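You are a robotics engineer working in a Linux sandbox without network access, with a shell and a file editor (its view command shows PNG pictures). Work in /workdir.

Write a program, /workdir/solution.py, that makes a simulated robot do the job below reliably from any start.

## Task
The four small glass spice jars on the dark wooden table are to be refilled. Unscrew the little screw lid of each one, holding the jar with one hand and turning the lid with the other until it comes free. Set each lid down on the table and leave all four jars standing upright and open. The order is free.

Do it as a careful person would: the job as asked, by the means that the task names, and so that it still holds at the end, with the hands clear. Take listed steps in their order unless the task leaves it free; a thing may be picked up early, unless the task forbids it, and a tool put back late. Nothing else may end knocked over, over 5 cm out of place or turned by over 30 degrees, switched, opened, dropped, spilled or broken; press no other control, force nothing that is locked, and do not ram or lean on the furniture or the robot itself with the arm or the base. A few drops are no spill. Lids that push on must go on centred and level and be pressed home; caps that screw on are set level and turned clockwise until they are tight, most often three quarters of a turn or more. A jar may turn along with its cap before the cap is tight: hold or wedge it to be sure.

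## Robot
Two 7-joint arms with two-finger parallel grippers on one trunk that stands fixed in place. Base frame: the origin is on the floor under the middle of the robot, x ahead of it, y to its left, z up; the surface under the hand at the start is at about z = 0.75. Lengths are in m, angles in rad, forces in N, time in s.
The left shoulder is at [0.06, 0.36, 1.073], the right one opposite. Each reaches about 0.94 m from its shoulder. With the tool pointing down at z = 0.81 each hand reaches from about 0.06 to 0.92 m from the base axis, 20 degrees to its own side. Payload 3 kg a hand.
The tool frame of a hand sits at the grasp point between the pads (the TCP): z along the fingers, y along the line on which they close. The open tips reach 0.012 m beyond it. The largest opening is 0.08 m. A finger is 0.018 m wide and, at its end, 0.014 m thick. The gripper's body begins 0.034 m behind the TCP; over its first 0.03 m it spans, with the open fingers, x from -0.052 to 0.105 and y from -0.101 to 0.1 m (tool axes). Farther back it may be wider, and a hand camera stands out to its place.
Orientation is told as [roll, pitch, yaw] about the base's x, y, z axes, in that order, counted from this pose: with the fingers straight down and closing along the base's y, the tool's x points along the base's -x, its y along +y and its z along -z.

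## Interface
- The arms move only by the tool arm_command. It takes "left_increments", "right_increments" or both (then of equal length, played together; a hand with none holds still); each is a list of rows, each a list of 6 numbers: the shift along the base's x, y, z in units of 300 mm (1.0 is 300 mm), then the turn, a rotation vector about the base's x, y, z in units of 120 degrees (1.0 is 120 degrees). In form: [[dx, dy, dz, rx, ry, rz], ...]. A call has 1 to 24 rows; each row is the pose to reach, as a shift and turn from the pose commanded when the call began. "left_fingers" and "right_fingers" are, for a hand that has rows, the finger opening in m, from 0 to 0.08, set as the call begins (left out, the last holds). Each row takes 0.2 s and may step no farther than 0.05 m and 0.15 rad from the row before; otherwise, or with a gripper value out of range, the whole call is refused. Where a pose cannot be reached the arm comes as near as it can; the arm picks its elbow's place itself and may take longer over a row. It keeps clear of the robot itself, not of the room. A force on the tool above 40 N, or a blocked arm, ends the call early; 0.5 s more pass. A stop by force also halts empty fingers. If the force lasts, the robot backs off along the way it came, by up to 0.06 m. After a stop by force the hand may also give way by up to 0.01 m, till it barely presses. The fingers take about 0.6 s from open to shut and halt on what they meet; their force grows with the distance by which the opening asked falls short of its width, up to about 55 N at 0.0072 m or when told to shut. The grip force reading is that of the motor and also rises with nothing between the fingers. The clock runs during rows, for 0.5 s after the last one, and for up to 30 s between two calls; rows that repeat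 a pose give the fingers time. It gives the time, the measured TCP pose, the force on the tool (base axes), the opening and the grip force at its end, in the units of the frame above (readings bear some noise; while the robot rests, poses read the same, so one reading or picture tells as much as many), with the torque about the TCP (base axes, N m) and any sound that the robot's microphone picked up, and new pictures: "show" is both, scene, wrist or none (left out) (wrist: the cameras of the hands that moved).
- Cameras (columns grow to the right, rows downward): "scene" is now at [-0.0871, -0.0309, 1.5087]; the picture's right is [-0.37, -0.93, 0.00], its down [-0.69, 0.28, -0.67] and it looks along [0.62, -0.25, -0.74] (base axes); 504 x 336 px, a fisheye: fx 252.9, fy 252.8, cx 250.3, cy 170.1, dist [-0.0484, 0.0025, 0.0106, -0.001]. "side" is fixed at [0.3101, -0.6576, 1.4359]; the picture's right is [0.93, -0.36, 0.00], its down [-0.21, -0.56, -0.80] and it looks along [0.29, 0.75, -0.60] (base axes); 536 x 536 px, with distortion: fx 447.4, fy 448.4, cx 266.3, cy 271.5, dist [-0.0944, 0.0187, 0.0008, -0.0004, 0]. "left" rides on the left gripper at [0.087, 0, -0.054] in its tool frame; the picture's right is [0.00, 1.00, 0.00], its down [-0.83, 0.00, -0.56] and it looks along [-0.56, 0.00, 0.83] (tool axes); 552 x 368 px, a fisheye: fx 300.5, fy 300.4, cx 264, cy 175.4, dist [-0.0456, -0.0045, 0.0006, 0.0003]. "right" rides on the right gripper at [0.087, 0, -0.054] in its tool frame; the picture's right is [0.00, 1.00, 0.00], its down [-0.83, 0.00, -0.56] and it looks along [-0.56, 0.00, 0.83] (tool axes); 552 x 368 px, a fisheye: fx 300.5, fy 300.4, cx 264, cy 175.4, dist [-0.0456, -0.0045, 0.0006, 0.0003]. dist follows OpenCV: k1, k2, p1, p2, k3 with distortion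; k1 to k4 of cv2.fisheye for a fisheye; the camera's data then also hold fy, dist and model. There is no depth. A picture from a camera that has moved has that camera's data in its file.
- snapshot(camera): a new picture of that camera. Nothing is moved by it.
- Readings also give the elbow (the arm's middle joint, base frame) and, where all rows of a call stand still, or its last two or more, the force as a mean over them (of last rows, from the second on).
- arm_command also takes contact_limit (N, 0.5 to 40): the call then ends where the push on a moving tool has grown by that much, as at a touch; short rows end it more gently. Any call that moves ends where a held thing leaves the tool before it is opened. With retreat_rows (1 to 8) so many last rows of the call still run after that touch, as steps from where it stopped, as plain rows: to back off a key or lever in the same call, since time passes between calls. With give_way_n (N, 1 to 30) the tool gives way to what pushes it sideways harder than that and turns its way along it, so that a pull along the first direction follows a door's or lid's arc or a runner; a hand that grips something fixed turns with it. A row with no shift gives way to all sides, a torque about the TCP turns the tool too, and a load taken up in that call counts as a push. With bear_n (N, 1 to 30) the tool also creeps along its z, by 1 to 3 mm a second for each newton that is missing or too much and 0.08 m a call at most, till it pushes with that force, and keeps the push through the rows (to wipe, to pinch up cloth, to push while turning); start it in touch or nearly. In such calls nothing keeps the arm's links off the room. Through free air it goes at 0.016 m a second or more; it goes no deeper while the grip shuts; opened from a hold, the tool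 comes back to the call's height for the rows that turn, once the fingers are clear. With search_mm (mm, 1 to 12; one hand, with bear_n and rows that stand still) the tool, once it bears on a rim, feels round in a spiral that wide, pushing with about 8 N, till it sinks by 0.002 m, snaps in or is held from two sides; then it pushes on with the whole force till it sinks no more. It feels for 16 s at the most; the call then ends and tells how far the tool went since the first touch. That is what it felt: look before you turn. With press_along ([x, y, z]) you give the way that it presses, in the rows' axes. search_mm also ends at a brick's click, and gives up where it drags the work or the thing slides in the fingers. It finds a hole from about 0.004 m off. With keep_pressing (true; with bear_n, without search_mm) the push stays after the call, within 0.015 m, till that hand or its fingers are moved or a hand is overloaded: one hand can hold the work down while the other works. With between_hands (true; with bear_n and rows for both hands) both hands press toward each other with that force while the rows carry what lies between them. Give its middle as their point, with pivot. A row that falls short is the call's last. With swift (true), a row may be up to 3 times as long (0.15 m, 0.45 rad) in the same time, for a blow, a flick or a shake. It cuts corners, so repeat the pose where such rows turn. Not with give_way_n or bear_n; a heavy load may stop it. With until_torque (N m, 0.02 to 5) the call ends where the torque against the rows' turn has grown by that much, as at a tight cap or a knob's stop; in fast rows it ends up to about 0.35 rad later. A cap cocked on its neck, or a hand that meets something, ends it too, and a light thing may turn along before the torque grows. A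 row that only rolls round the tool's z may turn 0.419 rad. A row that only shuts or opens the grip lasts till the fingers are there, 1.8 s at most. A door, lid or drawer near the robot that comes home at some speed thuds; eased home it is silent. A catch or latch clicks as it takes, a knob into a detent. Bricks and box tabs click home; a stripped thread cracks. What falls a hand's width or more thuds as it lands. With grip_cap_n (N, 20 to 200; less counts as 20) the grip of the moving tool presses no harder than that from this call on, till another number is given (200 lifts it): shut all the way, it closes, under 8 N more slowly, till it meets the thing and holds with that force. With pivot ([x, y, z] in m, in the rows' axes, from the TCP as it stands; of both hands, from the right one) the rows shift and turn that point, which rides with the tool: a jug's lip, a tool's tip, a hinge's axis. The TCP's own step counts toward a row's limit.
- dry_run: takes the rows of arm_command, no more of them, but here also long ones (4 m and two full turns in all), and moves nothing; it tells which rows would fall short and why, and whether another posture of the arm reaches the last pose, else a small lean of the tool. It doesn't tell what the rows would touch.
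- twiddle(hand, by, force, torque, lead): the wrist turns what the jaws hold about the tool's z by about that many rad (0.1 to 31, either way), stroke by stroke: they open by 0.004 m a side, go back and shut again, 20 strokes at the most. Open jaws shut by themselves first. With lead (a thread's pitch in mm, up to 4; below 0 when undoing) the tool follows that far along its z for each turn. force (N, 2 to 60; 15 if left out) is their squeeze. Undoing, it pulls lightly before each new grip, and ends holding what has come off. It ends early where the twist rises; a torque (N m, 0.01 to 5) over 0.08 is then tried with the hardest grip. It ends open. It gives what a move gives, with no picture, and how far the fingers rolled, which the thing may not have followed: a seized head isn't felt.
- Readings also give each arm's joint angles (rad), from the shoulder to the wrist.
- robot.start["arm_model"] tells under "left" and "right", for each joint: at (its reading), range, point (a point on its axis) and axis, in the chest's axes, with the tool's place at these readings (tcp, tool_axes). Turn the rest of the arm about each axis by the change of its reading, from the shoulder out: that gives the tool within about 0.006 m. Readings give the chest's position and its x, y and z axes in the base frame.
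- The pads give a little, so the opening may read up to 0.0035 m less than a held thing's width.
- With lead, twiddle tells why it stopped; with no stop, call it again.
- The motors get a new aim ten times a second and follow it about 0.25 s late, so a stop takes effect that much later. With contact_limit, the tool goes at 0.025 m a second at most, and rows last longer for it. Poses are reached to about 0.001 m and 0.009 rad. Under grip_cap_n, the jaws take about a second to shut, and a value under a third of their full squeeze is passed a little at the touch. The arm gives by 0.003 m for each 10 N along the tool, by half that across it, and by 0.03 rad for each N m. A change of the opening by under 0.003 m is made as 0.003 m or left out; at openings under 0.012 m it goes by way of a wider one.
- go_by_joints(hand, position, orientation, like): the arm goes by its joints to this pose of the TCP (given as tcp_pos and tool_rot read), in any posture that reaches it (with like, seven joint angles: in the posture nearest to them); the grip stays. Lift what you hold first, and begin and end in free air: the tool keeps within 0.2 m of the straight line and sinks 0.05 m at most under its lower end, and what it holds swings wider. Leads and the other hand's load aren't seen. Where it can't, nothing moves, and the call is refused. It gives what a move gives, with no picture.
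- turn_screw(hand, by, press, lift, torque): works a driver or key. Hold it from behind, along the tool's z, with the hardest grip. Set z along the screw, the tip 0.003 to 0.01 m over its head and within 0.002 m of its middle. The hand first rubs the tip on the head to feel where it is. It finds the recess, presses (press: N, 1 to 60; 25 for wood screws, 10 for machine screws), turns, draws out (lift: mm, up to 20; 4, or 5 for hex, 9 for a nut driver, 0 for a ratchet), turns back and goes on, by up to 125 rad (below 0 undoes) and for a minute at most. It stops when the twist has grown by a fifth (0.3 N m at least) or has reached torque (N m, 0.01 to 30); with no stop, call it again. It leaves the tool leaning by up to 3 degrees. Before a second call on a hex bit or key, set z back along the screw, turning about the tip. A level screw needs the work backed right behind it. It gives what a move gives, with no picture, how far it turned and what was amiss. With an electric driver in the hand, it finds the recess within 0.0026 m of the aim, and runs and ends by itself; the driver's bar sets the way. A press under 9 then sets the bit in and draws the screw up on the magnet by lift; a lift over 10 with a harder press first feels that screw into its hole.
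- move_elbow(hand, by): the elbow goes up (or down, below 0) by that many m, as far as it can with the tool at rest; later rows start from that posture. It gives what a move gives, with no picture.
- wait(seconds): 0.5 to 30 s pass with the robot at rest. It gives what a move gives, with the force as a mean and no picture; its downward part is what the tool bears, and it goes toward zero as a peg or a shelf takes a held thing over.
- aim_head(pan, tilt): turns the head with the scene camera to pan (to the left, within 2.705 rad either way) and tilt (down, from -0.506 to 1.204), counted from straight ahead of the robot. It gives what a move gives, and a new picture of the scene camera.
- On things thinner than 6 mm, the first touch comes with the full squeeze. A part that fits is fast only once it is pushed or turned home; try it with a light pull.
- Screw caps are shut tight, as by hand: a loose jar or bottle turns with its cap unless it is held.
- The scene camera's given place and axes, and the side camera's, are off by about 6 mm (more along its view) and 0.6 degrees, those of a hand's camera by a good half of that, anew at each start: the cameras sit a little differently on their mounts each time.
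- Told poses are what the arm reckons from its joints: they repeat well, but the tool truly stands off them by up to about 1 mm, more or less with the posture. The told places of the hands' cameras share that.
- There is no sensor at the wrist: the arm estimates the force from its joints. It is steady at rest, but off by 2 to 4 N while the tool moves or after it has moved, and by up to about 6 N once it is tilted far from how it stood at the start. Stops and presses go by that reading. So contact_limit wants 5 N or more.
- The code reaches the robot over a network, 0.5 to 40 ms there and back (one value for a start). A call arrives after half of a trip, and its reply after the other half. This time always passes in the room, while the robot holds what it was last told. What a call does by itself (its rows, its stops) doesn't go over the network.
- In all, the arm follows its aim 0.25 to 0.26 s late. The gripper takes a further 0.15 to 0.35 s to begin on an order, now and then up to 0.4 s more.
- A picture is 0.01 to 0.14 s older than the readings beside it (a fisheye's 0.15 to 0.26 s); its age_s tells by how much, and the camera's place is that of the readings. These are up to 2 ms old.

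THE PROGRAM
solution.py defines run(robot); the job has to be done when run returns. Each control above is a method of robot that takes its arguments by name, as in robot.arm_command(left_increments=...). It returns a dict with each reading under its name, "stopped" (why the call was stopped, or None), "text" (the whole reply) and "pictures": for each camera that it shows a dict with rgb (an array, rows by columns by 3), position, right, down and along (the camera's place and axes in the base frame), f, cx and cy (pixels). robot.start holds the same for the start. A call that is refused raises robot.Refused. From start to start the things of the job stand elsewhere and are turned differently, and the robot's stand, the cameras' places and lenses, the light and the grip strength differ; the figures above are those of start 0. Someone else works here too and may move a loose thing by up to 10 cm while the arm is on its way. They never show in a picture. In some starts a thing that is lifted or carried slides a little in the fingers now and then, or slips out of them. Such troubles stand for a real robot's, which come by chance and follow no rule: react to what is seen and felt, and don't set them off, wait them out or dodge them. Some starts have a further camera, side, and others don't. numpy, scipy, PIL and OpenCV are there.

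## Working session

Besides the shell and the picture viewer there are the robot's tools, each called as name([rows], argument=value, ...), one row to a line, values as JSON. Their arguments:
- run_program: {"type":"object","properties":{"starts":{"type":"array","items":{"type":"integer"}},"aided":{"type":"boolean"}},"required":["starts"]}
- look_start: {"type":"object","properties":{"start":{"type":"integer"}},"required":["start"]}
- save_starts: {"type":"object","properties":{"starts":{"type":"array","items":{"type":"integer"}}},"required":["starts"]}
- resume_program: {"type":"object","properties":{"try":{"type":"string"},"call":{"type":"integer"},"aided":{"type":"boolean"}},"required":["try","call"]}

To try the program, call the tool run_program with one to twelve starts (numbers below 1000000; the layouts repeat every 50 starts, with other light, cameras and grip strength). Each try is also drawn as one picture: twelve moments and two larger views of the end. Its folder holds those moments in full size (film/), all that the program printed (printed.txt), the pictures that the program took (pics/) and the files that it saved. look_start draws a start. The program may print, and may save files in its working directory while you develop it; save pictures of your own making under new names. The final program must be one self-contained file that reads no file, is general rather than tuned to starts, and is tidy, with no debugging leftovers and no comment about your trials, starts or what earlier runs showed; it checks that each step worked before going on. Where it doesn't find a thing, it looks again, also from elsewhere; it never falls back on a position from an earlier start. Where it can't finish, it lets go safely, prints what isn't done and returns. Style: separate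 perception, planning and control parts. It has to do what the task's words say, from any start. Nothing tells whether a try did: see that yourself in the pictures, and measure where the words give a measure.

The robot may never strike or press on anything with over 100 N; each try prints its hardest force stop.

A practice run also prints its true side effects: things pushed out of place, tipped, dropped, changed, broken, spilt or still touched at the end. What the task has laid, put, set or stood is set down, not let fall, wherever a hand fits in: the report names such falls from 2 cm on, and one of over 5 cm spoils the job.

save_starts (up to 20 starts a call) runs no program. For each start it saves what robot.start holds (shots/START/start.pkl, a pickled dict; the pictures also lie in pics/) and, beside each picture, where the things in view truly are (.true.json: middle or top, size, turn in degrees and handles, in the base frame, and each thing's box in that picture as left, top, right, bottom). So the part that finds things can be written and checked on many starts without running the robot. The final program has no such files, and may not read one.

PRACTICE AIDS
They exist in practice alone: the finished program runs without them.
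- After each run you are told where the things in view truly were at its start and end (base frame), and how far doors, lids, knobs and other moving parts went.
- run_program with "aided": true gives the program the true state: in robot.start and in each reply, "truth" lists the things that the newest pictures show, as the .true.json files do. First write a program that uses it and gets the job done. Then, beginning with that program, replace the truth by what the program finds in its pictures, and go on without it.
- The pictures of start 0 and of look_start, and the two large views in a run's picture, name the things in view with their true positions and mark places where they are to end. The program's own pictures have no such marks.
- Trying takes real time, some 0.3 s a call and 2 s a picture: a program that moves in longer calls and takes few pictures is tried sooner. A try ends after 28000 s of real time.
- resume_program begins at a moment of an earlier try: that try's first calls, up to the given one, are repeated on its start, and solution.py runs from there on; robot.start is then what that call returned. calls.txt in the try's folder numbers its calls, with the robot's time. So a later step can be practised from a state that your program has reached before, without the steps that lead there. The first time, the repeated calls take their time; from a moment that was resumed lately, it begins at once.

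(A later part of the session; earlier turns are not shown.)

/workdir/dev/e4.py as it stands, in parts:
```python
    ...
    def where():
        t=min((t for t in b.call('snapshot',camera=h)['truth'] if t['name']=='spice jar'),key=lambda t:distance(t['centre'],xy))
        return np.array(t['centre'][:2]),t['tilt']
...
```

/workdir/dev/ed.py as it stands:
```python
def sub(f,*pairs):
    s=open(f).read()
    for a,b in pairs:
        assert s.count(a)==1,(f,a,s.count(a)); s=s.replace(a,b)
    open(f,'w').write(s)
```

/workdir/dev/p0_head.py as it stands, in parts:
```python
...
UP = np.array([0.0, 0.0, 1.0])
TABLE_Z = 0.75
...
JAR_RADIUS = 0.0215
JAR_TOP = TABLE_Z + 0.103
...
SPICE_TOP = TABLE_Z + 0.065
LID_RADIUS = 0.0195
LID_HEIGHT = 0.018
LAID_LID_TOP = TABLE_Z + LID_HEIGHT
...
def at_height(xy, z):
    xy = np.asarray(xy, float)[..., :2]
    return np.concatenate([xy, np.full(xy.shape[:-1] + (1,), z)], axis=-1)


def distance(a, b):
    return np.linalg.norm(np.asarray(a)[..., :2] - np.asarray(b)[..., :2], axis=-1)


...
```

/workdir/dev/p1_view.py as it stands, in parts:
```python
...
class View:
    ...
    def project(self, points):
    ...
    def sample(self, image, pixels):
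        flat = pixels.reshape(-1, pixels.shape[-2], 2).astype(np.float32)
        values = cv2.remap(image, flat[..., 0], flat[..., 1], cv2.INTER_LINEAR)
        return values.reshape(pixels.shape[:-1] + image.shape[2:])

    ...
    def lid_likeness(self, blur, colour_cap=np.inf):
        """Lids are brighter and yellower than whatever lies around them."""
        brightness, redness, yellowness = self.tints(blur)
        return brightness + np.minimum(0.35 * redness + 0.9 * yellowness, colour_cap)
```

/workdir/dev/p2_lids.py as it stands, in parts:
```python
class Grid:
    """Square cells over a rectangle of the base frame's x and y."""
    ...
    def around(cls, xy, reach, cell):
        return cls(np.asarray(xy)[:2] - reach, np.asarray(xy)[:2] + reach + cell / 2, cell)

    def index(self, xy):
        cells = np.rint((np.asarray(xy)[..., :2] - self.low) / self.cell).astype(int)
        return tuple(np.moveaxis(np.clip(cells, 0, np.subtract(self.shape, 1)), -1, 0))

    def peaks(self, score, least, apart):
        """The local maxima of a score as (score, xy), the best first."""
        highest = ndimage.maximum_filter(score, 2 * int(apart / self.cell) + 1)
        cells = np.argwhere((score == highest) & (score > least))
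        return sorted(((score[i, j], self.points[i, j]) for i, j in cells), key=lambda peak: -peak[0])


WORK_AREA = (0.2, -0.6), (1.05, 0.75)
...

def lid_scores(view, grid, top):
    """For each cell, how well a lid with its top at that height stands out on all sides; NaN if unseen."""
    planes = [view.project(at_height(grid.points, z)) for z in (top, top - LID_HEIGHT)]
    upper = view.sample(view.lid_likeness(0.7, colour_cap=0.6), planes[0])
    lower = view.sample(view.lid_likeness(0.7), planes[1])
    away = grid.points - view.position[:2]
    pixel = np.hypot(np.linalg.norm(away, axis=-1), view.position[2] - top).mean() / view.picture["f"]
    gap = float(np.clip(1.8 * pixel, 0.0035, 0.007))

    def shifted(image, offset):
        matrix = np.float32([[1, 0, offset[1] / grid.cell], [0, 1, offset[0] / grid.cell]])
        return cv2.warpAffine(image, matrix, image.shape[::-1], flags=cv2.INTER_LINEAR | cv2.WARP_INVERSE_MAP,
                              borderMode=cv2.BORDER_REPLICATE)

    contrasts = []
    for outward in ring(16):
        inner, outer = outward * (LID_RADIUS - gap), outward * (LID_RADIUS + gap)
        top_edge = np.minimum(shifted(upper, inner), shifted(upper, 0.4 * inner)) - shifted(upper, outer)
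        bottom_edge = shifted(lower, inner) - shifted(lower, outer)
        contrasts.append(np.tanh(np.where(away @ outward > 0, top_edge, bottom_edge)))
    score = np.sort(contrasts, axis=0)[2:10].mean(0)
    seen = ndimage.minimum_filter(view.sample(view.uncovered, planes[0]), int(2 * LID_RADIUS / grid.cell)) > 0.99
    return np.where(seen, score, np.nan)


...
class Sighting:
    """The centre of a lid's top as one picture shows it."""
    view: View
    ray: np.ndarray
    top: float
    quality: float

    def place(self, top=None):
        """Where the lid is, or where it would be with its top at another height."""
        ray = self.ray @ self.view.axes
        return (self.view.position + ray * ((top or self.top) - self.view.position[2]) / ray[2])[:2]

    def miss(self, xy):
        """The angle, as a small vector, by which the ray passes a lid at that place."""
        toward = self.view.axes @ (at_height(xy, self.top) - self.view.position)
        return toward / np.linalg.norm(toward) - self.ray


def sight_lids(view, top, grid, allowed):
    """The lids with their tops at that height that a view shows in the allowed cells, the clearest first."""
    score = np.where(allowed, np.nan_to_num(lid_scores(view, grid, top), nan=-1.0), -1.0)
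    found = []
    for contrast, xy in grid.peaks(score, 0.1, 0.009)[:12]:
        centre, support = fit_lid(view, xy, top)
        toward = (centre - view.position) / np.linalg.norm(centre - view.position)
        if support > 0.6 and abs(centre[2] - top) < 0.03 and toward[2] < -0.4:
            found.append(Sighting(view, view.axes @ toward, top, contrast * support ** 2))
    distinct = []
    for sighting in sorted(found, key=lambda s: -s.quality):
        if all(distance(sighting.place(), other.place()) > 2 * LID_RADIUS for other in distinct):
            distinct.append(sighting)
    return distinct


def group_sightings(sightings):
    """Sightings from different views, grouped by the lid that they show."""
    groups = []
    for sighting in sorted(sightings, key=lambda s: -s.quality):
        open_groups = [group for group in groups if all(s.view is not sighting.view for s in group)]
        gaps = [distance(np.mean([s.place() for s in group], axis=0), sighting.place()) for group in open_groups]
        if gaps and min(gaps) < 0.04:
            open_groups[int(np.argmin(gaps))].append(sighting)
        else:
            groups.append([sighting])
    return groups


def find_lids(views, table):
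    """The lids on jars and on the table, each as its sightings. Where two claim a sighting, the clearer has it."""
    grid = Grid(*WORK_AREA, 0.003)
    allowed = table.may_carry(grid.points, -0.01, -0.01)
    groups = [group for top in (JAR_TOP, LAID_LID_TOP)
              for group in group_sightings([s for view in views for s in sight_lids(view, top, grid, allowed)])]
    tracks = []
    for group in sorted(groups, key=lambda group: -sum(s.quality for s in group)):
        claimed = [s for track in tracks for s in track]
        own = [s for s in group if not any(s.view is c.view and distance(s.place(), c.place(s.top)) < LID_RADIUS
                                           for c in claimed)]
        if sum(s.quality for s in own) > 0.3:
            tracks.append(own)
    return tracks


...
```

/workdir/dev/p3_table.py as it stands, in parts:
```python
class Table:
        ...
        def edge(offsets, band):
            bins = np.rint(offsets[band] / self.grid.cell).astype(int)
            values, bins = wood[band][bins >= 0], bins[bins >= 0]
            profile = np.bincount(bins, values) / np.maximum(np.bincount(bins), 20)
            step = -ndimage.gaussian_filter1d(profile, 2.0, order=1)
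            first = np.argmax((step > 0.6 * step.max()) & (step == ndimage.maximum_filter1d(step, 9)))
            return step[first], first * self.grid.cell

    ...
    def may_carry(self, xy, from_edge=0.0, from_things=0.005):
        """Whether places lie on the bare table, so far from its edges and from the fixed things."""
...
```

```bash
cd /workdir/dev && cat p6_control.py p7_job.py
```

```text
# ======================================================================================
# Control
# ======================================================================================

class Trouble(Exception):
    """A step did not go as planned."""


class Body:
    """Moves the robot, keeps its latest readings, and checks that each move arrived."""

    ROW_SHIFT, ROW_TURN, ROWS_PER_CALL = 0.3, np.radians(120.0), 20

    def __init__(self, robot):
        self.robot = robot
        self.state = dict(robot.start)
        self.arms = {hand: Arm(robot.start, hand) for hand in HANDS}
        self.aims = {hand: self.pose(hand) for hand in HANDS}

    def pose(self, hand):
        axes = Rotation.from_euler("xyz", self.state[f"{hand}_tool_rot"]).as_matrix() @ FINGERS_DOWN
        return np.array(self.state[f"{hand}_tcp_pos"], float), axes

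    def joints(self, hand):
        return np.array(self.state[f"{hand}_joint angles"], float)

    def width(self, hand):
        return self.state[f"{hand}_gripper_width"]

    def force(self, hand):
        return np.array(self.state[f"{hand}_force"], float)

    def spheres(self):
        return np.vstack([self.arms[hand].spheres(self.joints(hand), self.width(hand))[0] for hand in HANDS])

    def call(self, control, **arguments):
        try:
            reply = getattr(self.robot, control)(**arguments)
        except self.robot.Refused as refusal:
            raise Trouble(f"{control} was refused: {refusal}") from refusal
        self.state.update(reply)
        return reply

    def settle(self):
        self.call("wait", seconds=0.5)

    def picture(self, camera):
        return self.call("snapshot", camera=camera)["pictures"][camera]

    def move(self, hand, poses, step=0.03, **options):
        """Go straight from pose to pose. Gives the reason if the move was stopped, else None."""
        way = along([self.aims[hand]] + poses, step, 0.13)
        for first in range(0, len(way), self.ROWS_PER_CALL):
            part = way[first:first + self.ROWS_PER_CALL]
            position, axes = self.aims[hand]
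            rows = [np.append((p - position) / self.ROW_SHIFT,
                              Rotation.from_matrix(a @ axes.T).as_rotvec() / self.ROW_TURN).tolist() for p, a in part]
            stopped = self.call("arm_command", **{f"{hand}_increments": rows}, **options)["stopped"]
            self.aims[hand] = self.pose(hand) if stopped else part[-1]
            if stopped:
                return stopped
        return None

    def check_arrival(self, hand, stopped):
        (position, axes), (aim, aim_axes) = self.pose(hand), self.aims[hand]
        if stopped or np.linalg.norm(position - aim) > 0.008 or np.abs(axes - aim_axes).max() > 0.08:
            self.aims[hand] = position, axes
            raise Trouble(f"the {hand} hand did not arrive: {stopped or 'it fell short'}")

    def go(self, hand, poses, step=0.03, **options):
        self.check_arrival(hand, self.move(hand, poses, step, **options))

    def feel_way(self, hand, poses):
        """Go slowly, and give up at a touch."""
        self.go(hand, poses, 0.008, contact_limit=8.0)

    def swing(self, hand, pose, joints):
        """Go to a pose by the joints, into a given posture."""
        orientation = Rotation.from_matrix(pose[1] @ FINGERS_DOWN).as_euler("xyz")
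        reply = self.call("go_by_joints", hand=hand, position=pose[0].tolist(), orientation=orientation.tolist(),
                          like=joints.tolist())
        self.aims[hand] = pose
        self.check_arrival(hand, reply["stopped"])

    def set_fingers(self, hand, opening):
        self.move(hand, [self.aims[hand]], **{f"{hand}_fingers": opening})

    def open(self, hand, opening):
        for _ in range(3):
            if abs(self.width(hand) - opening) < 0.004:
                return
            self.set_fingers(hand, opening)
        raise Trouble(f"the {hand} hand did not open")

    def let_go(self, hand, opening):
        """Ease the grip before opening, so that a light thing that clings to a pad isn't dragged along."""
        if self.width(hand) < opening - 0.009:
            self.open(hand, self.width(hand) + 0.006)
        self.open(hand, opening)

    def holds(self, hand, radius):
        return abs(self.width(hand) - 2 * radius + 0.001) < 0.005

    def grip(self, hand, radius):
        self.set_fingers(hand, 0.0)
        if self.width(hand) > 2 * radius + 0.001:
            self.set_fingers(hand, 0.0)
        if not self.holds(hand, radius):
            raise Trouble(f"the {hand} hand shut to {self.width(hand):.4f} m instead of {2 * radius} m")

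    def set_down(self, hand, z):
        """Lower what the hand holds until the table bears it, which should be with the tool at z, and let go."""
        position, axes = self.aims[hand]
        touched = self.move(hand, [(at_height(position, z - 0.012), axes)], 0.002, contact_limit=6.0)
        if not touched or self.pose(hand)[0][2] > z + 0.015:
            raise Trouble(f"the {hand} hand did not meet the table where it should")
        self.let_go(hand, LID_OPENING)


# ======================================================================================
# The job
# ======================================================================================

class Job:
    """Looks at the table, does one thing, and looks again, until all jars are open."""

    REST = {hand: (np.array([0.4, 0.33 * SIDE[hand], 1.23]), attitude(-18.0 * SIDE[hand])) for hand in HANDS}
    MOST_ROUNDS = 9
    MOST_STROKES = 12

    def __init__(self, robot):
        self.body = Body(robot)
        self.calibration = Calibration()
        self.table = self.planner = None
        self.closed, self.opened, self.lids = [], [], []
        self.tracks = []

    # ---- looking ----

    def view(self, camera):
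        spheres = self.body.spheres()
        above_jars = spheres[spheres[:, 2] + spheres[:, 3] > JAR_TOP]
        return View(camera, self.body.picture(camera), above_jars, self.calibration.errors[camera])

    def room(self):
        return Room(self.table, self.closed + self.opened, self.lids, NO_SPHERES)

    def survey(self):
        """With both hands at rest, find what is on the table."""
        self.body.settle()
        views = [self.view(camera) for camera in HANDS + ("scene",)]
        self.table = self.table or Table(views)
        self.tracks = find_lids(views, self.table)
        self.tracks = [t for t in self.tracks if sum(s.quality for s in t if not any(distance(s.place(z),xy)<0.03 for xy in self.opened for z in (0.76,0.79,0.82,0.85)))>0.3]
        self.calibration.learn(self.tracks)
        self.take_stock()

    def take_stock(self):
        self.closed, self.lids = ([self.calibration.locate(track) for track in self.tracks if track[0].top == top]
                                  for top in (JAR_TOP, LAID_LID_TOP))

    def look_closer(self, hand, xy, top):
        """Check with a hand's camera that a lid is still at its place. Gives the place more exactly."""
        self.body.settle()
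        grid = Grid.around(xy, 0.06, 0.0015)
        sightings = sight_lids(self.view(hand), top, grid, distance(grid.points, xy) < 0.03)
        if not sightings or distance(sightings[0].place(), xy) > 0.012:
            raise Trouble(f"the {hand} camera shows no lid at {np.round(xy, 3)}")
        track = min(self.tracks, key=lambda track: distance(track[-1].place(), xy))
        track.append(sightings[0])
        self.calibration.learn([track])
        return sightings[0].place()

    def calibrate(self, hand):
        """Look at one lid from two sides, which tells how the hand's camera sits on its mount."""
        jar = min(self.closed, key=lambda xy: distance(xy, [0.5, 0.1 * SIDE[hand]]))
        poses = [(at_height(jar, JAR_TOP + 0.12), attitude(heading * SIDE[hand])) for heading in (20, -50, -120)]
        try:
            for pose in poses:
                if self.planner.can_follow(hand, self.body.joints(hand), [pose], self.room()):
                    self.body.go(hand, [pose], 0.04)
                    self.look_closer(hand, jar, JAR_TOP)
        finally:
            self.rest(hand)
        self.take_stock()

    # ---- acting ----

    def rest(self, hand):
        self.body.swing(hand, self.REST[hand], self.planner.resting[hand])

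    @contextlib.contextmanager
    def at_work(self, reach, opening):
        """Bring a hand over its work; afterwards, whatever happened, let go and take it back to rest."""
        hand = reach.hand
        try:
            self.body.open(hand, opening)
            self.body.swing(hand, reach.poses[0], reach.postures[0])
            yield hand
        finally:
            self.body.let_go(hand, opening)
            position, axes = self.body.aims[hand]
            if position[2] < HOVER_Z - 0.01:
                self.body.go(hand, [(at_height(position, HOVER_Z), axes)], 0.02)
            self.rest(hand)

    def open_jar(self, plan, reserved):
        with self.at_work(plan.holder, HOLD_OPENING) as holder:
            xy = self.hold_jar(holder, plan.jar, plan.heading)
            with self.at_work(plan.turner, LID_OPENING) as turner:
                self.unscrew(turner, xy, plan.heading)
                self.opened.append(xy)
                self.lay_lid_down(turner, reserved)

    def hold_jar(self, hand, xy, heading):
        (above, axes), _, _ = hold_poses(xy, heading)
        self.body.go(hand, [(at_height(above, JAR_TOP + 0.075), axes)])
        for stage in (1, 2):
            xy = self.look_closer(hand, xy, JAR_TOP)
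            self.body.feel_way(hand, [hold_poses(xy, heading)[stage]])
        self.body.grip(hand, JAR_RADIUS)
        return self.look_closer(hand, xy, JAR_TOP)

    def unscrew(self, hand, xy, heading):
        """Turn the lid stroke by stroke, until a light pull lifts it."""
        _, above, begin, end = turn_poses(xy, heading)
        self.body.go(hand, [above], 0.02)
        self.body.feel_way(hand, [begin])
        for stroke in range(self.MOST_STROKES):
            self.body.grip(hand, LID_RADIUS)
            if stroke == 0 and self.lid_lifts(hand):
                return
            self.body.go(hand, [(end[0] + 0.0012 * UP, end[1])])
            if not self.body.holds(OTHER[hand], JAR_RADIUS):
                raise Trouble("the jar is no longer held")
            if self.lid_lifts(hand):
                return
            self.body.open(hand, LID_OPENING)
            self.body.go(hand, [begin])
        raise Trouble("the lid did not come free")

    def lid_lifts(self, hand):
        """Pull lightly on the lid. If the thread holds it back, ease off again."""
        position, axes = self.body.aims[hand]

        def height_and_tension():
            return np.array([self.body.pose(hand)[0][2], (self.body.force(OTHER[hand]) - self.body.force(hand))[2] / 2])

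        before = height_and_tension()
        self.body.go(hand, [(position + 0.005 * UP, axes)], 0.002)
        rise, tension = height_and_tension() - before
        if not self.body.holds(hand, LID_RADIUS):
            raise Trouble("the lid slid out of the fingers")
        if rise > 0.0035 and tension < 3.0:
            return True
        self.body.go(hand, [(position, axes)])
        return False

    def lay_lid_down(self, hand, reserved):
        holder = OTHER[hand]
        room = self.room().beside(self.body.arms[holder], self.body.joints(holder), 2 * JAR_RADIUS)
        way = self.planner.lid_way(hand, self.body.joints(hand), room, reserved)
        if way is None:
            raise Trouble("there is no place for the lid")
        self.body.go(hand, way[:1], 0.008)
        self.body.go(hand, way[1:2], 0.02)
        self.body.feel_way(hand, way[2:])
        if not self.body.holds(hand, LID_RADIUS):
            raise Trouble("the lid slid out of the fingers")
        self.body.set_down(hand, LAID_LID_TOP - LID_GRIP_DEPTH)

    def transfer(self, plan):
        grip_z, axes = plan.top - LID_GRIP_DEPTH, plan.reach.poses[0][1]
        with self.at_work(plan.reach, LID_OPENING) as hand:
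            self.body.go(hand, [(at_height(plan.route[0], JAR_TOP + 0.04), axes)], 0.02)
            xy = self.look_closer(hand, plan.route[0], plan.top)
            self.body.feel_way(hand, [(at_height(xy, grip_z + 0.02), axes), (at_height(xy, grip_z), axes)])
            self.body.grip(hand, LID_RADIUS)
            self.body.go(hand, [(at_height(xy, grip_z + JAR_LIFT), axes)], 0.004)
            self.body.go(hand, [(at_height(place, grip_z + JAR_LIFT), axes) for place in plan.route[1:]], 0.012)
            if not self.body.holds(hand, LID_RADIUS):
                raise Trouble("the load slid out of the fingers")
            self.body.set_down(hand, grip_z)

    # ---- deciding ----

    def next_step(self):
        """The next thing to do, as a function, or None. Jars are moved before any is opened."""
        room = self.room()
        jars = sorted(self.closed, key=self.planner.awkwardness, reverse=True)
        plans = [self.planner.opening(jar, room) for jar in jars]
        ready = [plan for plan in plans if plan]
        for jar, plan in zip(jars, plans):
            move = not plan and self.planner.relocation(jar, room, np.vstack([NO_SPHERES] + [p.swept for p in ready]))
            if move:
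                return functools.partial(self.transfer, move)
        if ready:
            return functools.partial(self.open_jar, ready[0], np.vstack([NO_SPHERES] + [p.swept for p in ready[1:]]))
        return None

    def attempt(self, step):
        try:
            step()
        except Trouble as trouble:
            print(f"Starting over from a new look, because {trouble}.")

    def prepare(self):
        for hand in HANDS:
            self.body.go(hand, [self.REST[hand]], 0.04)
        self.body.call("aim_head", pan=0.0, tilt=0.85)
        self.planner = Planner(self.body.arms, {hand: self.body.joints(hand) for hand in HANDS})
        self.survey()
        for hand in HANDS:
            self.attempt(functools.partial(self.calibrate, hand))

    def work(self):
        self.prepare()
        for _ in range(self.MOST_ROUNDS):
            step = self.next_step()
            if step is None:
                break
            self.attempt(step)
            self.survey()


def run(robot):
    job = Job(robot)
    try:
        job.work()
    except Trouble as trouble:
        print(f"Stopped, because {trouble}.")
```

```bash
cd /workdir/dev && for f in dbg.py ed.py lib.py data.py t_sv.py t_sp.py t_plan.py e5.py show.py; do echo "#### $f"; cat $f; done; ls /workdir /workdir/runs 2>/dev/null | head -60
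```

```text
#### dbg.py


# ---- development logging only ----
import pickle as _pk
_LOG=[]
import builtins as _b
_F=open('trace.txt','w')
def print(*a):
    _b.print(*a,file=_F,flush=True)
    if not(str(a[0]).startswith(' ') or str(a[0])[:4].isupper()): _b.print(*a)
_call=Body.call
def _r(a,n=4): return np.round(np.array(a,float),n).tolist()
def _logged(self,control,**a):
    rep=_call(self,control,**a)
    if control=='snapshot':
        _LOG.append(dict(tag=_TAG[-1],pictures=rep['pictures'],truth=rep.get('truth'),state={k:v for k,v in self.state.items() if k not in('pictures','truth','text')}))
        if rep.get('truth') and a['camera']=='scene': print('    truth',[(t['name'][0],t['centre'],t['tilt']) for t in rep['truth'] if t['name'] in('lid','spice jar')])
        return rep
    if control=='wait': return rep
    h=a.get('hand') or ('left' if 'left_increments' in a else 'right'); s=self.state; o=OTHER[h]
    print(f"    t={s['time']:.1f} {_TAG[-1]} {control[:3]} {h[0]} p={s[h+'_tcp_pos']} F={s[h+'_force']} Tz={s[h+'_ft_torque'][2]} w={s[h+'_gripper_width']} oF={s[o+'_force']} ow={s[o+'_gripper_width']}",rep.get('stopped') or '',[l for l in rep['text'].split('\n') if 'sound' in l or 'hear' in l or 'short' in l] or '')
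    return rep
Body.call=_logged
_TAG=['-']
def _wrap(name,before=None,after=None):
    f=getattr(Job,name)
    def g(self,*a,**k):
        _TAG.append(name)
        if before: print(name.upper(),before(self,*a))
        try: r=f(self,*a,**k)
        finally: _TAG.pop()
        if after: print(name.upper(),after(self,r,*a))
        return r
    setattr(Job,name,g)
_wrap('survey',after=lambda s,r,*a:f"t={s.body.state['time']:.0f} closed {_r(s.closed,3)} lids {_r(s.lids,3)} open {_r(s.opened,3)} q {[(len(t),round(float(sum(x.quality for x in t)),2)) for t in s.tracks]}")
_wrap('look_closer',after=lambda s,r,h,xy,*a:f"{h} {_r(r)} d={_r(1000*(r-xy),1)}")
_wrap('open_jar',before=lambda s,p,*a:f"{_r(p.jar,3)} holder {p.holder.hand} {p.heading}")
_wrap('transfer',before=lambda s,p:f"{p.reach.hand} top {p.top} {_r(p.route[0],3)} -> {_r(p.route[-1],3)} z-axis {_r(p.reach.poses[0][1][:,2],2)}")
_wrap('lid_lifts',after=lambda s,r,*a:r)
for _n in ('hold_jar','unscrew','lay_lid_down','calibrate','rest'): _wrap(_n)
_run=run
def run(robot):
    try: _run(robot)
    finally:
        _pk.dump(_LOG,open('log.pkl','wb')); _F.close()
#### ed.py
def sub(f,*pairs):
    s=open(f).read()
    for a,b in pairs:
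        assert s.count(a)==1,(f,a,s.count(a)); s=s.replace(a,b)
    open(f,'w').write(s)
#### lib.py
import glob
for _f in sorted(glob.glob('/workdir/dev/p[0-9]*_*.py')): exec(compile(open(_f).read(),_f,'exec'))
from data import *
from common import load
_d0=load(0)[0]; ARMS={h:Arm(_d0,h) for h in HANDS}
def views_of(state,pictures):
    S=np.vstack([ARMS[h].spheres(state[h+'_joint angles'],state[h+'_gripper_width'])[0] for h in HANDS])
    return [View(c,p,S) for c,p in pictures.items() if c!='side']
def all_sets():
    import os
    for s in sorted(int(x) for x in os.listdir('/workdir/shots')):
        d,T=load(s); yield s,'start',views_of(d,d['pictures'])
    for s,L in logs():
        for l in L[1:]: yield s,l['tag'],views_of(l['state'],l['pictures'])
def calib(L):
    V=[views_of(l['state'],l['pictures'])[0] for l in L[:9]]; T=Table(V[:3]); tr=[t for t in find_things(V[:3],T,0.04) if t[0].top==JAR_TOP]
    for v in V[3:]:
        for t in tr:
            g=Grid.around(t[0].place(),0.06,0.0015); S=sight_lids(v,JAR_TOP,g,distance(g.points,t[0].place())<0.03)
            if S and distance(v.position,t[0].place())<0.12: t.append(S[0])
    K=Calibration(); K.learn(tr); return K,T
#### data.py
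import pickle, glob, numpy as np
from common import load
def logs(pat='00[56]'):
    for f in sorted(glob.glob(f'/workdir/runs/{pat}_start*/log.pkl')):
        yield int(f.split('start')[1].split('/')[0]), pickle.load(open(f,'rb'))
def layout(s):
    """true jars and the table frame (origin pumpkin) of a layout, for checking only"""
    d,T=load(s%50)
    J=np.array([t['centre'][:2] for t in T if t['name']=='spice jar'])
    for name,off,y0 in (('pumpkin',(0,0),-90),('walnut crate',(0.41,-0.52),-90)):
        p=[t for t in T if t['name']==name]
        if p:
            a=np.radians(p[0]['yaw']-y0); R=np.array([[np.cos(a),-np.sin(a)],[np.sin(a),np.cos(a)]])
            return J,np.array(p[0]['centre'][:2])-R@off,R
    return J,None,None
#### t_sv.py
from lib import *
import sys,time
N={JAR_TOP:'C',SPICE_TOP:'O',LAID_LID_TOP:'l'}
for s,L in logs(sys.argv[1]):
    K,T=calib(L); S=[l for l in L if l['tag']=='survey']
    for i in range(0,len(S)-2,3):
        V=[views_of(l['state'],l['pictures'])[0] for l in S[i:i+3]]
        if i:
            for v in V: v.correct(K.errors[v.camera])
        J=np.array([t['centre'][:2] for l in S[i:i+3] for t in l['truth'] if t['name']=='spice jar'])
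        tr=find_things(V,T,0.015 if i else 0.04)
        print(s,' '.join('%s%d:%.2f'%(N[t[0].top],len(t),clarity(t))+('' if t[0].top==LAID_LID_TOP else '/%d'%(1000*distance(J,K.locate(t)).min()))+('(%.2f)'%fit_jar([x.view for x in t],t[0].place(),0.002)[1] if t[0].top==SPICE_TOP else '') for t in sorted(tr,key=lambda t:-t[0].top)))
#### t_sp.py
from lib import *
import lib
def calib(L):
    V=[views_of(l['state'],l['pictures'])[0] for l in L[:9]]; T=Table(V[:3]); tr=find_lids(V[:3],T)
    for v in V[3:]:
        for t in tr:
            g=Grid.around(t[0].place(),0.06,0.0015); S=sight_lids(v,JAR_TOP,g,distance(g.points,t[0].place())<0.03)
            if S and distance(v.position,t[0].place())<0.12: t.append(S[0])
    K=Calibration(); K.learn(tr); return K,T
def body_scores(view,grid):
    tints=np.dstack(view.tints(0.8))*np.float32([1,2.5,2.5])
    away=grid.points-view.position[:2]; start=np.arctan2(away[...,1],away[...,0])[...,None]
    graz=np.arccos(np.clip(-JAR_RADIUS/np.linalg.norm(away,axis=-1),-1,1))[...,None]
    share=np.concatenate([np.zeros(8),np.linspace(0,1,10)[1:-1],np.ones(8)])
    z=TABLE_Z+np.concatenate([np.linspace(0.01,0.065,8),np.full(8,ZB),np.linspace(0.01,0.065,8)])
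    ang=start+graz+share*(2*np.pi-2*graz); out=np.stack([np.cos(ang),np.sin(ang),0*ang],-1)
    axis=at_height(grid.points,0)[:,:,None]+z[:,None]*UP
    a,b=(view.sample(tints,view.project(axis+r*out)) for r in (JAR_RADIUS-0.0025,JAR_RADIUS+0.0005))
    return np.tanh(np.linalg.norm(a-b,axis=-1)/0.4).mean(-1)
E={}; B={}
for s,L in logs('011'):
    K,T=calib(L)
    def vw(l):
        v=views_of(l['state'],l['pictures'])[0]; v.correct(K.errors[v.camera]); return v
    last=[l for l in L if l['tag']=='survey'][-3:]; V=[vw(l) for l in last]
    J=[np.array(t['centre'][:2]) for t in last[-1]['truth'] if t['name']=='spice jar']
    tops=[l for l in L if l['tag']=='top']
    for j in J:
        ls=[l for l in tops if distance(l['state'][list(l['pictures'])[0]+'_tcp_pos'],j)<0.02]
        if not ls: continue
        g=Grid.around(j,0.06,0.0015)
        for top,dep in ((0.812,0.0),(0.814,0.0),(0.816,0.0),(0.818,0.004)):
            lib.LID_HEIGHT=dep; P=[]
            for v in V:
                sc=np.nan_to_num(lid_scores(v,g,top),nan=-1); sc[distance(g.points,j)>0.03]=-1
                P.append(np.r_[g.points.reshape(-1,2)[sc.argmax()]-j,sc.max()])
            P=np.array(P); P=P[P[:,2]>0]; E.setdefault((top,dep),[]).append([1000*np.linalg.norm(P[:,:2],axis=1).max(),1000*np.linalg.norm(P[:,:2].mean(0)),P[:,2].min(),P[:,2].sum(),len(P)])
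        lib.LID_HEIGHT=0.018
        for k,l in enumerate(ls):
          for ZB in (0.001,0.003,0.005):
            v=vw(l); g=Grid.around(j,0.05,0.001); sc=body_scores(v,g); sc[distance(g.points,j)>0.04]=0; p=g.points.reshape(-1,2)[sc.argmax()]-j
            u=(j-v.position[:2]); u/=np.linalg.norm(u)
            B.setdefault((k,ZB),[]).append([1000*p@u,1000*(p[0]*u[1]-p[1]*u[0]),sc.max(),sc[distance(g.points,j)>0.02].max()])
for k,v in E.items(): print(k,np.percentile(v,[0,50,100],axis=0).round(2).tolist())
for k,v in B.items(): print(k,np.percentile(v,[0,50,100],axis=0).round(2).tolist())
print(np.round(B[(0,0.001)],2).T); print(np.round(B[(1,0.001)],2).T); print(np.round(E[(0.814,0.0)],2).T)
#### t_plan.py
from lib import *
import time,sys
def fake_table(o,R):
    T=Table.__new__(Table); T.grid=Grid((0.1, -0.75), (1.25, 0.9), 0.005); P=(T.grid.points-o)@R
    T.from_edge=np.minimum.reduce([P[...,0]+0.16,P[...,1]+0.82,0.18-P[...,1]])
    cr=((np.abs(P-[0.39,-0.1])<[0.145,0.21]).all(-1))|((np.abs(P-[0.41,-0.52])<[0.1,0.14]).all(-1))|(P[...,0]>0.64)
    T.from_crates=ndimage.distance_transform_edt(~cr)*0.005; T.pumpkin=np.array([[*o,0.112,PUMPKIN_TOP]]); return T
REST={h:(np.array([0.40,SIDE[h]*0.33,1.23]),attitude(-18*SIDE[h])) for h in HANDS}
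def rest_joints(d):
    out={}
    for h in HANDS:
        q=np.array(d[h+'_joint angles']); p,a=ARMS[h].tool(q); out[h]=ARMS[h].follow(q,between((p[0],a[0]),REST[h]))[0][0,-1]
    return out
if __name__=='__main__':
  for s in range(int(sys.argv[1]),int(sys.argv[2])):
    J,o,R=layout(s)
    if o is None: print(s,'no frame'); continue
    t0=time.time(); P=Planner(ARMS,rest_joints(load(s)[0])); room=Room(fake_table(o,R),list(J),[],NO_SPHERES); closed=list(room.jars); out=[]
    for it in range(10):
        if not closed: break
        closed.sort(key=lambda j:-P.awkwardness(j))
        plans=[P.opening(j,room) for j in closed]
        res=lambda skip:np.vstack([NO_SPHERES]+[p.swept for p in plans if p and p is not skip])
        mv=None
        for j,p in zip(closed,plans):
            if p is None:
                mv=P.relocation(j,room,res(None))
                if mv: break
        if mv:
            t=mv.route[-1]; room=room.without(j); room.jars.append(t); closed=[c for c in closed if c is not j]+[t]
            out.append('MOVE %s %s->%s'%(mv.reach.hand[0],j.round(2),t.round(2))); continue
        p=next((p for p in plans if p),None)
        if p is None: out.append('STUCK %s'%closed); break
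        way=P.lid_way(p.turner.hand,p.turner.postures[-1],room.beside(ARMS[p.holder.hand],p.holder.postures[-1],0.043),res(p))
        if way is None: out.append('NOWAY'); break
        room.lids.append(way[-1][0][:2]); closed=[c for c in closed if c is not p.jar]
        out.append('%s%d d%.2f'%(p.holder.hand[0],p.heading,distance(way[-1][0],p.jar)))
    print(s,len(J),' | '.join(out),'%.0fs'%(time.time()-t0),flush=True)
#### e5.py

_work=Job.work
def _w(self):
    _work(self)
    _TAG.append('top')
    for xy in self.opened:
        h='left' if xy[1]>0 else 'right'
        self.body.open(h,0.056)
        for hd,z in ((0,0.96),(-50*SIDE[h],0.893)):
            self.body.go(h,[(at_height(xy,0.96),attitude(hd)),(at_height(xy,z),attitude(hd))],0.04); self.body.settle(); self.view(h)
        self.body.go(h,[(at_height(xy,1.0),attitude(0)),self.REST[h]],0.04)
Job.work=_w
#### show.py
import sys, cv2, numpy as np, glob
d=sys.argv[1]; nc=int(sys.argv[2]); ims=[]
for n in sys.argv[3:]:
    for f in sorted(glob.glob(f'/workdir/runs/{d}*/pics/{n}*.png')):
        im=cv2.imread(f); c=np.zeros((368,552,3),np.uint8)
        if im.shape[0]>368: im=cv2.resize(im,(368,368),interpolation=cv2.INTER_AREA)
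        c[:im.shape[0],:im.shape[1]]=im[:368,:552]; cv2.putText(c,f.split('/')[-1][:-4],(5,18),0,0.6,(0,255,0),2); ims.append(c)
while len(ims)%nc: ims.append(ims[0]*0)
cv2.imwrite('/workdir/dev/t.png',np.vstack([np.hstack(ims[i:i+nc]) for i in range(0,len(ims),nc)]))
/workdir:
dev
pics
runs
shots
solution.py
start0

/workdir/runs:
003_start6
004_start7
005_start19
005_start34
006_start0
006_start10
006_start13
006_start15
006_start16
006_start22
006_start26
006_start27
006_start3
006_start61
006_start64
006_start88
008_start0
008_start7
009_start57
009_start7
010_start0
010_start7
011_start0
011_start13
011_start3
011_start64
```

```bash
cd /workdir/dev && cat > /tmp/e1.py <<'EOF'
import sys; sys.path.insert(0,'/workdir/dev')
from ed import sub
sub('p1_view.py',('''        return brightness + np.minimum(0.35 * redness + 0.9 * yellowness, colour_cap)
''','''        return brightness + np.minimum(0.35 * redness + 0.9 * yellowness, colour_cap)

    def spice_likeness(self):
        """Spices are brighter, redder or yellower than the wood that shows around them."""
        brightness, redness, yellowness = self.tints(0.7)
        return brightness + 0.6 * redness + 0.4 * yellowness
'''))
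sub('p2_lids.py',
('''def lid_scores(view, grid, top):
    """For each cell, how well a lid with its top at that height stands out on all sides; NaN if unseen."""
    planes = [view.project(at_height(grid.points, z)) for z in (top, top - LID_HEIGHT)]
    upper = view.sample(view.lid_likeness(0.7, colour_cap=0.6), planes[0])
    lower = view.sample(view.lid_likeness(0.7), planes[1])
''','''def disc_scores(view, grid, top):
    """For each cell, how well the lid or the spice at that height stands out on all sides; -1 if unseen."""
    plane = view.project(at_height(grid.points, top))
    if top == SPICE_TOP:
        upper = lower = view.sample(view.spice_likeness(), plane)
    else:
        upper = view.sample(view.lid_likeness(0.7, colour_cap=0.6), plane)
        lower = view.sample(view.lid_likeness(0.7), view.project(at_height(grid.points, top - LID_HEIGHT)))
'''),
('''view.sample(view.uncovered, planes[0]), int(2 * LID_RADIUS / grid.cell)) > 0.99
    return np.where(seen, score, np.nan)
''','''view.sample(view.uncovered, plane), int(2 * LID_RADIUS / grid.cell)) > 0.99
    return np.where(seen, score, -1.0)


def wall_scores(view, grid):
    """For each cell, how much of the sides and the foot of a jar standing there shows as an edge."""
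    tints = np.dstack(view.tints(0.8)) * np.float32([1.0, 2.5, 2.5])
    away = grid.points - view.position[:2]
    grazing = np.arccos(np.clip(-JAR_RADIUS / np.linalg.norm(away, axis=-1, keepdims=True).clip(1e-6), -1, 1))
    share = np.concatenate([np.zeros(8), np.linspace(0, 1, 10)[1:-1], np.ones(8)])
    angles = np.arctan2(away[..., 1:], away[..., :1]) + grazing + share * 2 * (np.pi - grazing)
    outward = np.stack([np.cos(angles), np.sin(angles), np.zeros_like(angles)], axis=-1)
    side = np.linspace(TABLE_Z + 0.01, SPICE_TOP, 8)
    axis = at_height(grid.points, 0.0)[:, :, None] + np.outer([*side, *[TABLE_Z + 0.003] * 8, *side], UP)
    inside, outside = (view.sample(tints, view.project(axis + radius * outward))
                       for radius in (JAR_RADIUS - 0.0025, JAR_RADIUS + 0.0005))
    return np.tanh(np.linalg.norm(inside - outside, axis=-1) / 0.4).mean(-1)


def fit_jar(views, xy, reach):
    """The place within reach of a guess where a jar's outline best meets the edges, and how well."""
    grid = Grid.around(xy, reach, 0.001)
    score = np.mean([wall_scores(view, grid) for view in views], axis=0)
    best = np.argmax(score - 0.05 * (distance(grid.points, xy) / reach) ** 2)
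    return grid.points.reshape(-1, 2)[best], float(score.flat[best])
'''),
('''    """The centre of a lid's top as one picture shows it."""
    view: View
    ray: np.ndarray
    top: float
    quality: float

    def place(self, top=None):
        """Where the lid is, or where it would be with its top at another height."""
''','''    """The centre of a lid's top, or of the spice in an open jar, as one picture shows it."""
    view: View
    ray: np.ndarray
    top: float
    quality: float

    @classmethod
    def through(cls, view, point, top, quality):
        return cls(view, view.axes @ (point - view.position) / np.linalg.norm(point - view.position), top, quality)

    def place(self, top=None):
        """Where the thing is, or where it would be with its top at another height."""
'''),
('by which the ray passes a lid at that place','by which the ray passes the thing if it is at that place'),
('''    score = np.where(allowed, np.nan_to_num(lid_scores(view, grid, top), nan=-1.0), -1.0)
''','''    score = np.where(allowed, disc_scores(view, grid, top), -1.0)
'''),
('''        toward = (centre - view.position) / np.linalg.norm(centre - view.position)
        if support > 0.6 and abs(centre[2] - top) < 0.03 and toward[2] < -0.4:
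            found.append(Sighting(view, view.axes @ toward, top, contrast * support ** 2))
''','''        from_above = view.position[2] - centre[2] > 0.4 * np.linalg.norm(centre - view.position)
        if support > 0.6 and abs(centre[2] - top) < 0.03 and from_above:
            found.append(Sighting.through(view, centre, top, contrast * support ** 2))
'''),
('''def group_sightings(sightings):''','''def group_sightings(sightings, tolerance):'''),
('min(gaps) < 0.04:','min(gaps) < tolerance:'),
('''def find_lids(views, table):
    """The lids on jars and on the table, each as its sightings. Where two claim a sighting, the clearer has it."""
    grid = Grid(*WORK_AREA, 0.003)
    allowed = table.may_carry(grid.points, -0.01, -0.01)
    groups = [group for top in (JAR_TOP, LAID_LID_TOP)
              for group in group_sightings([s for view in views for s in sight_lids(view, top, grid, allowed)])]
    tracks = []
    for group in sorted(groups, key=lambda group: -sum(s.quality for s in group)):
        claimed = [s for track in tracks for s in track]
        own = [s for s in group if not any(s.view is c.view and distance(s.place(), c.place(s.top)) < LID_RADIUS
                                           for c in claimed)]
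        if sum(s.quality for s in own) > 0.3:
            tracks.append(own)
    return tracks
''','''def sight_open_jars(views, grid, allowed):
    """Groups of sightings of the spice that shows from above in upright open jars."""
    scores = np.array([disc_scores(view, grid, SPICE_TOP) for view in views]).clip(0)
    groups = []
    for _, xy in grid.peaks(allowed * (scores.sum(0) - scores.max(0)), 0.08, 0.015)[:12]:
        witnesses = [(view, score[grid.index(xy)]) for view, score in zip(views, scores) if score[grid.index(xy)] > 0]
        xy, fit = fit_jar([view for view, _ in witnesses], xy, 0.008)
        if fit > 0.3:
            groups.append([Sighting.through(view, at_height(xy, SPICE_TOP), SPICE_TOP, score)
                           for view, score in witnesses])
    return groups


def clarity(track):
    return sum(sighting.quality for sighting in track)


def find_things(views, table, tolerance):
    """Shut jars, open jars and loose lids, each as its sightings. Where two claim a sighting, the clearer has it."""
    grid = Grid(*WORK_AREA, 0.003)
    allowed = table.may_carry(grid.points, -0.01, -0.01)
    groups = sight_open_jars(views, grid, allowed)
    for top in (JAR_TOP, LAID_LID_TOP):
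        groups += group_sightings([s for view in views for s in sight_lids(view, top, grid, allowed)], tolerance)
    tracks = []
    for group in sorted(groups, key=clarity, reverse=True):
        claimed = [s for track in tracks for s in track]
        own = [s for s in group if not any(s.view is c.view and distance(s.place(), c.place(s.top)) < LID_RADIUS
                                           for c in claimed)]
        if len(own) > 1 and clarity(own) > 0.3 and all(distance(own[0].place(), t[0].place()) > 0.03 for t in tracks):
            tracks.append(own)
    return tracks
'''))
EOF
python3 /tmp/e1.py && time python3 t_sv.py 011
```

```text
0 C3:1.85/2 C3:1.73/2 C3:1.29/2 C2:1.13/5
0 C3:1.75/0 C3:1.61/0 C3:1.36/0 C3:1.14/0
0 C3:1.81/0 C3:1.70/0 C3:1.24/0 O3:0.95/1(0.33) l3:1.60
0 C3:1.65/0 C3:1.21/0 O3:1.16/1(0.51) O3:0.98/1(0.32) l3:1.52 l3:1.23
0 C3:1.16/0 O3:1.33/2(0.45) O3:1.13/1(0.50) O3:1.01/1(0.32) l3:1.54 l2:1.27 l3:1.15
0 O3:1.32/2(0.45) O3:1.17/1(0.52) O3:1.15/1(0.49) O3:0.96/1(0.31) l3:1.61 l3:1.60 l3:1.11 l3:0.86
13 C3:1.77/3 C3:1.32/3 C2:1.20/2 C2:1.09/7
13 C3:1.89/1 C3:1.70/0 C3:1.35/1 C3:1.25/0
13 C3:1.90/1 C3:1.77/0 C3:1.44/1 O3:1.29/0(0.55) O3:0.36/202(0.30) l2:0.96
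13 C3:1.92/1 C3:1.77/0 O3:1.30/1(0.56) O3:1.06/1(0.40) O3:0.38/201(0.31) l3:1.70 l3:1.14
13 C3:1.69/0 O3:1.27/0(0.55) O3:1.15/1(0.34) O3:1.02/1(0.40) O3:0.35/203(0.30) l3:1.78 l3:1.58 l3:1.11
13 O3:1.37/0(0.46) O3:1.27/1(0.56) O3:1.12/2(0.35) O3:1.00/2(0.40) l3:1.77 l3:1.74 l3:1.61 l3:1.16
3 C3:1.34/3 C3:1.17/4 C3:1.07/4 C2:0.88/2
3 C3:1.26/1 C3:1.11/0 C3:1.08/0 O3:1.22/2(0.33) l3:1.21
3 C3:1.10/0 C3:1.07/0 O3:1.19/2(0.32) O3:0.81/2(0.32) l3:1.37 l3:1.14
3 C2:0.55/0 O3:1.19/5(0.32) O3:1.16/1(0.45) O3:0.79/2(0.32) l3:1.28 l3:1.13 l3:0.86
64 C3:1.23/2 C3:1.09/3 C3:1.02/2 C3:0.98/2 O3:0.35/274(0.30) O2:0.30/115(0.48)
64 C3:1.33/0 C3:1.28/0 C3:1.09/2 C3:1.03/0
64 C3:1.36/0 C3:1.21/0 C3:1.10/2 C3:1.05/0
64 C3:1.26/0 C3:1.26/0 C3:1.13/2 C3:0.92/2
64 C3:1.29/0 C3:1.26/0 C2:0.63/2 O3:0.79/2(0.46) l3:0.89
64 C3:1.30/0 C3:1.21/0 O3:0.84/2(0.47) O3:0.63/1(0.39) l3:1.28 l3:1.14
64 C3:1.23/0 O3:1.01/1(0.53) O3:0.80/2(0.48) O3:0.51/1(0.37) l3:1.17 l3:1.11 l3:0.85
64 O3:1.00/1(0.54) O3:0.85/2(0.47) O3:0.70/0(0.48) O3:0.60/1(0.37) l3:1.25 l3:1.15 l3:0.95 l2:0.37
real	0m36.307s
user	0m40.914s
sys	0m1.078s
```

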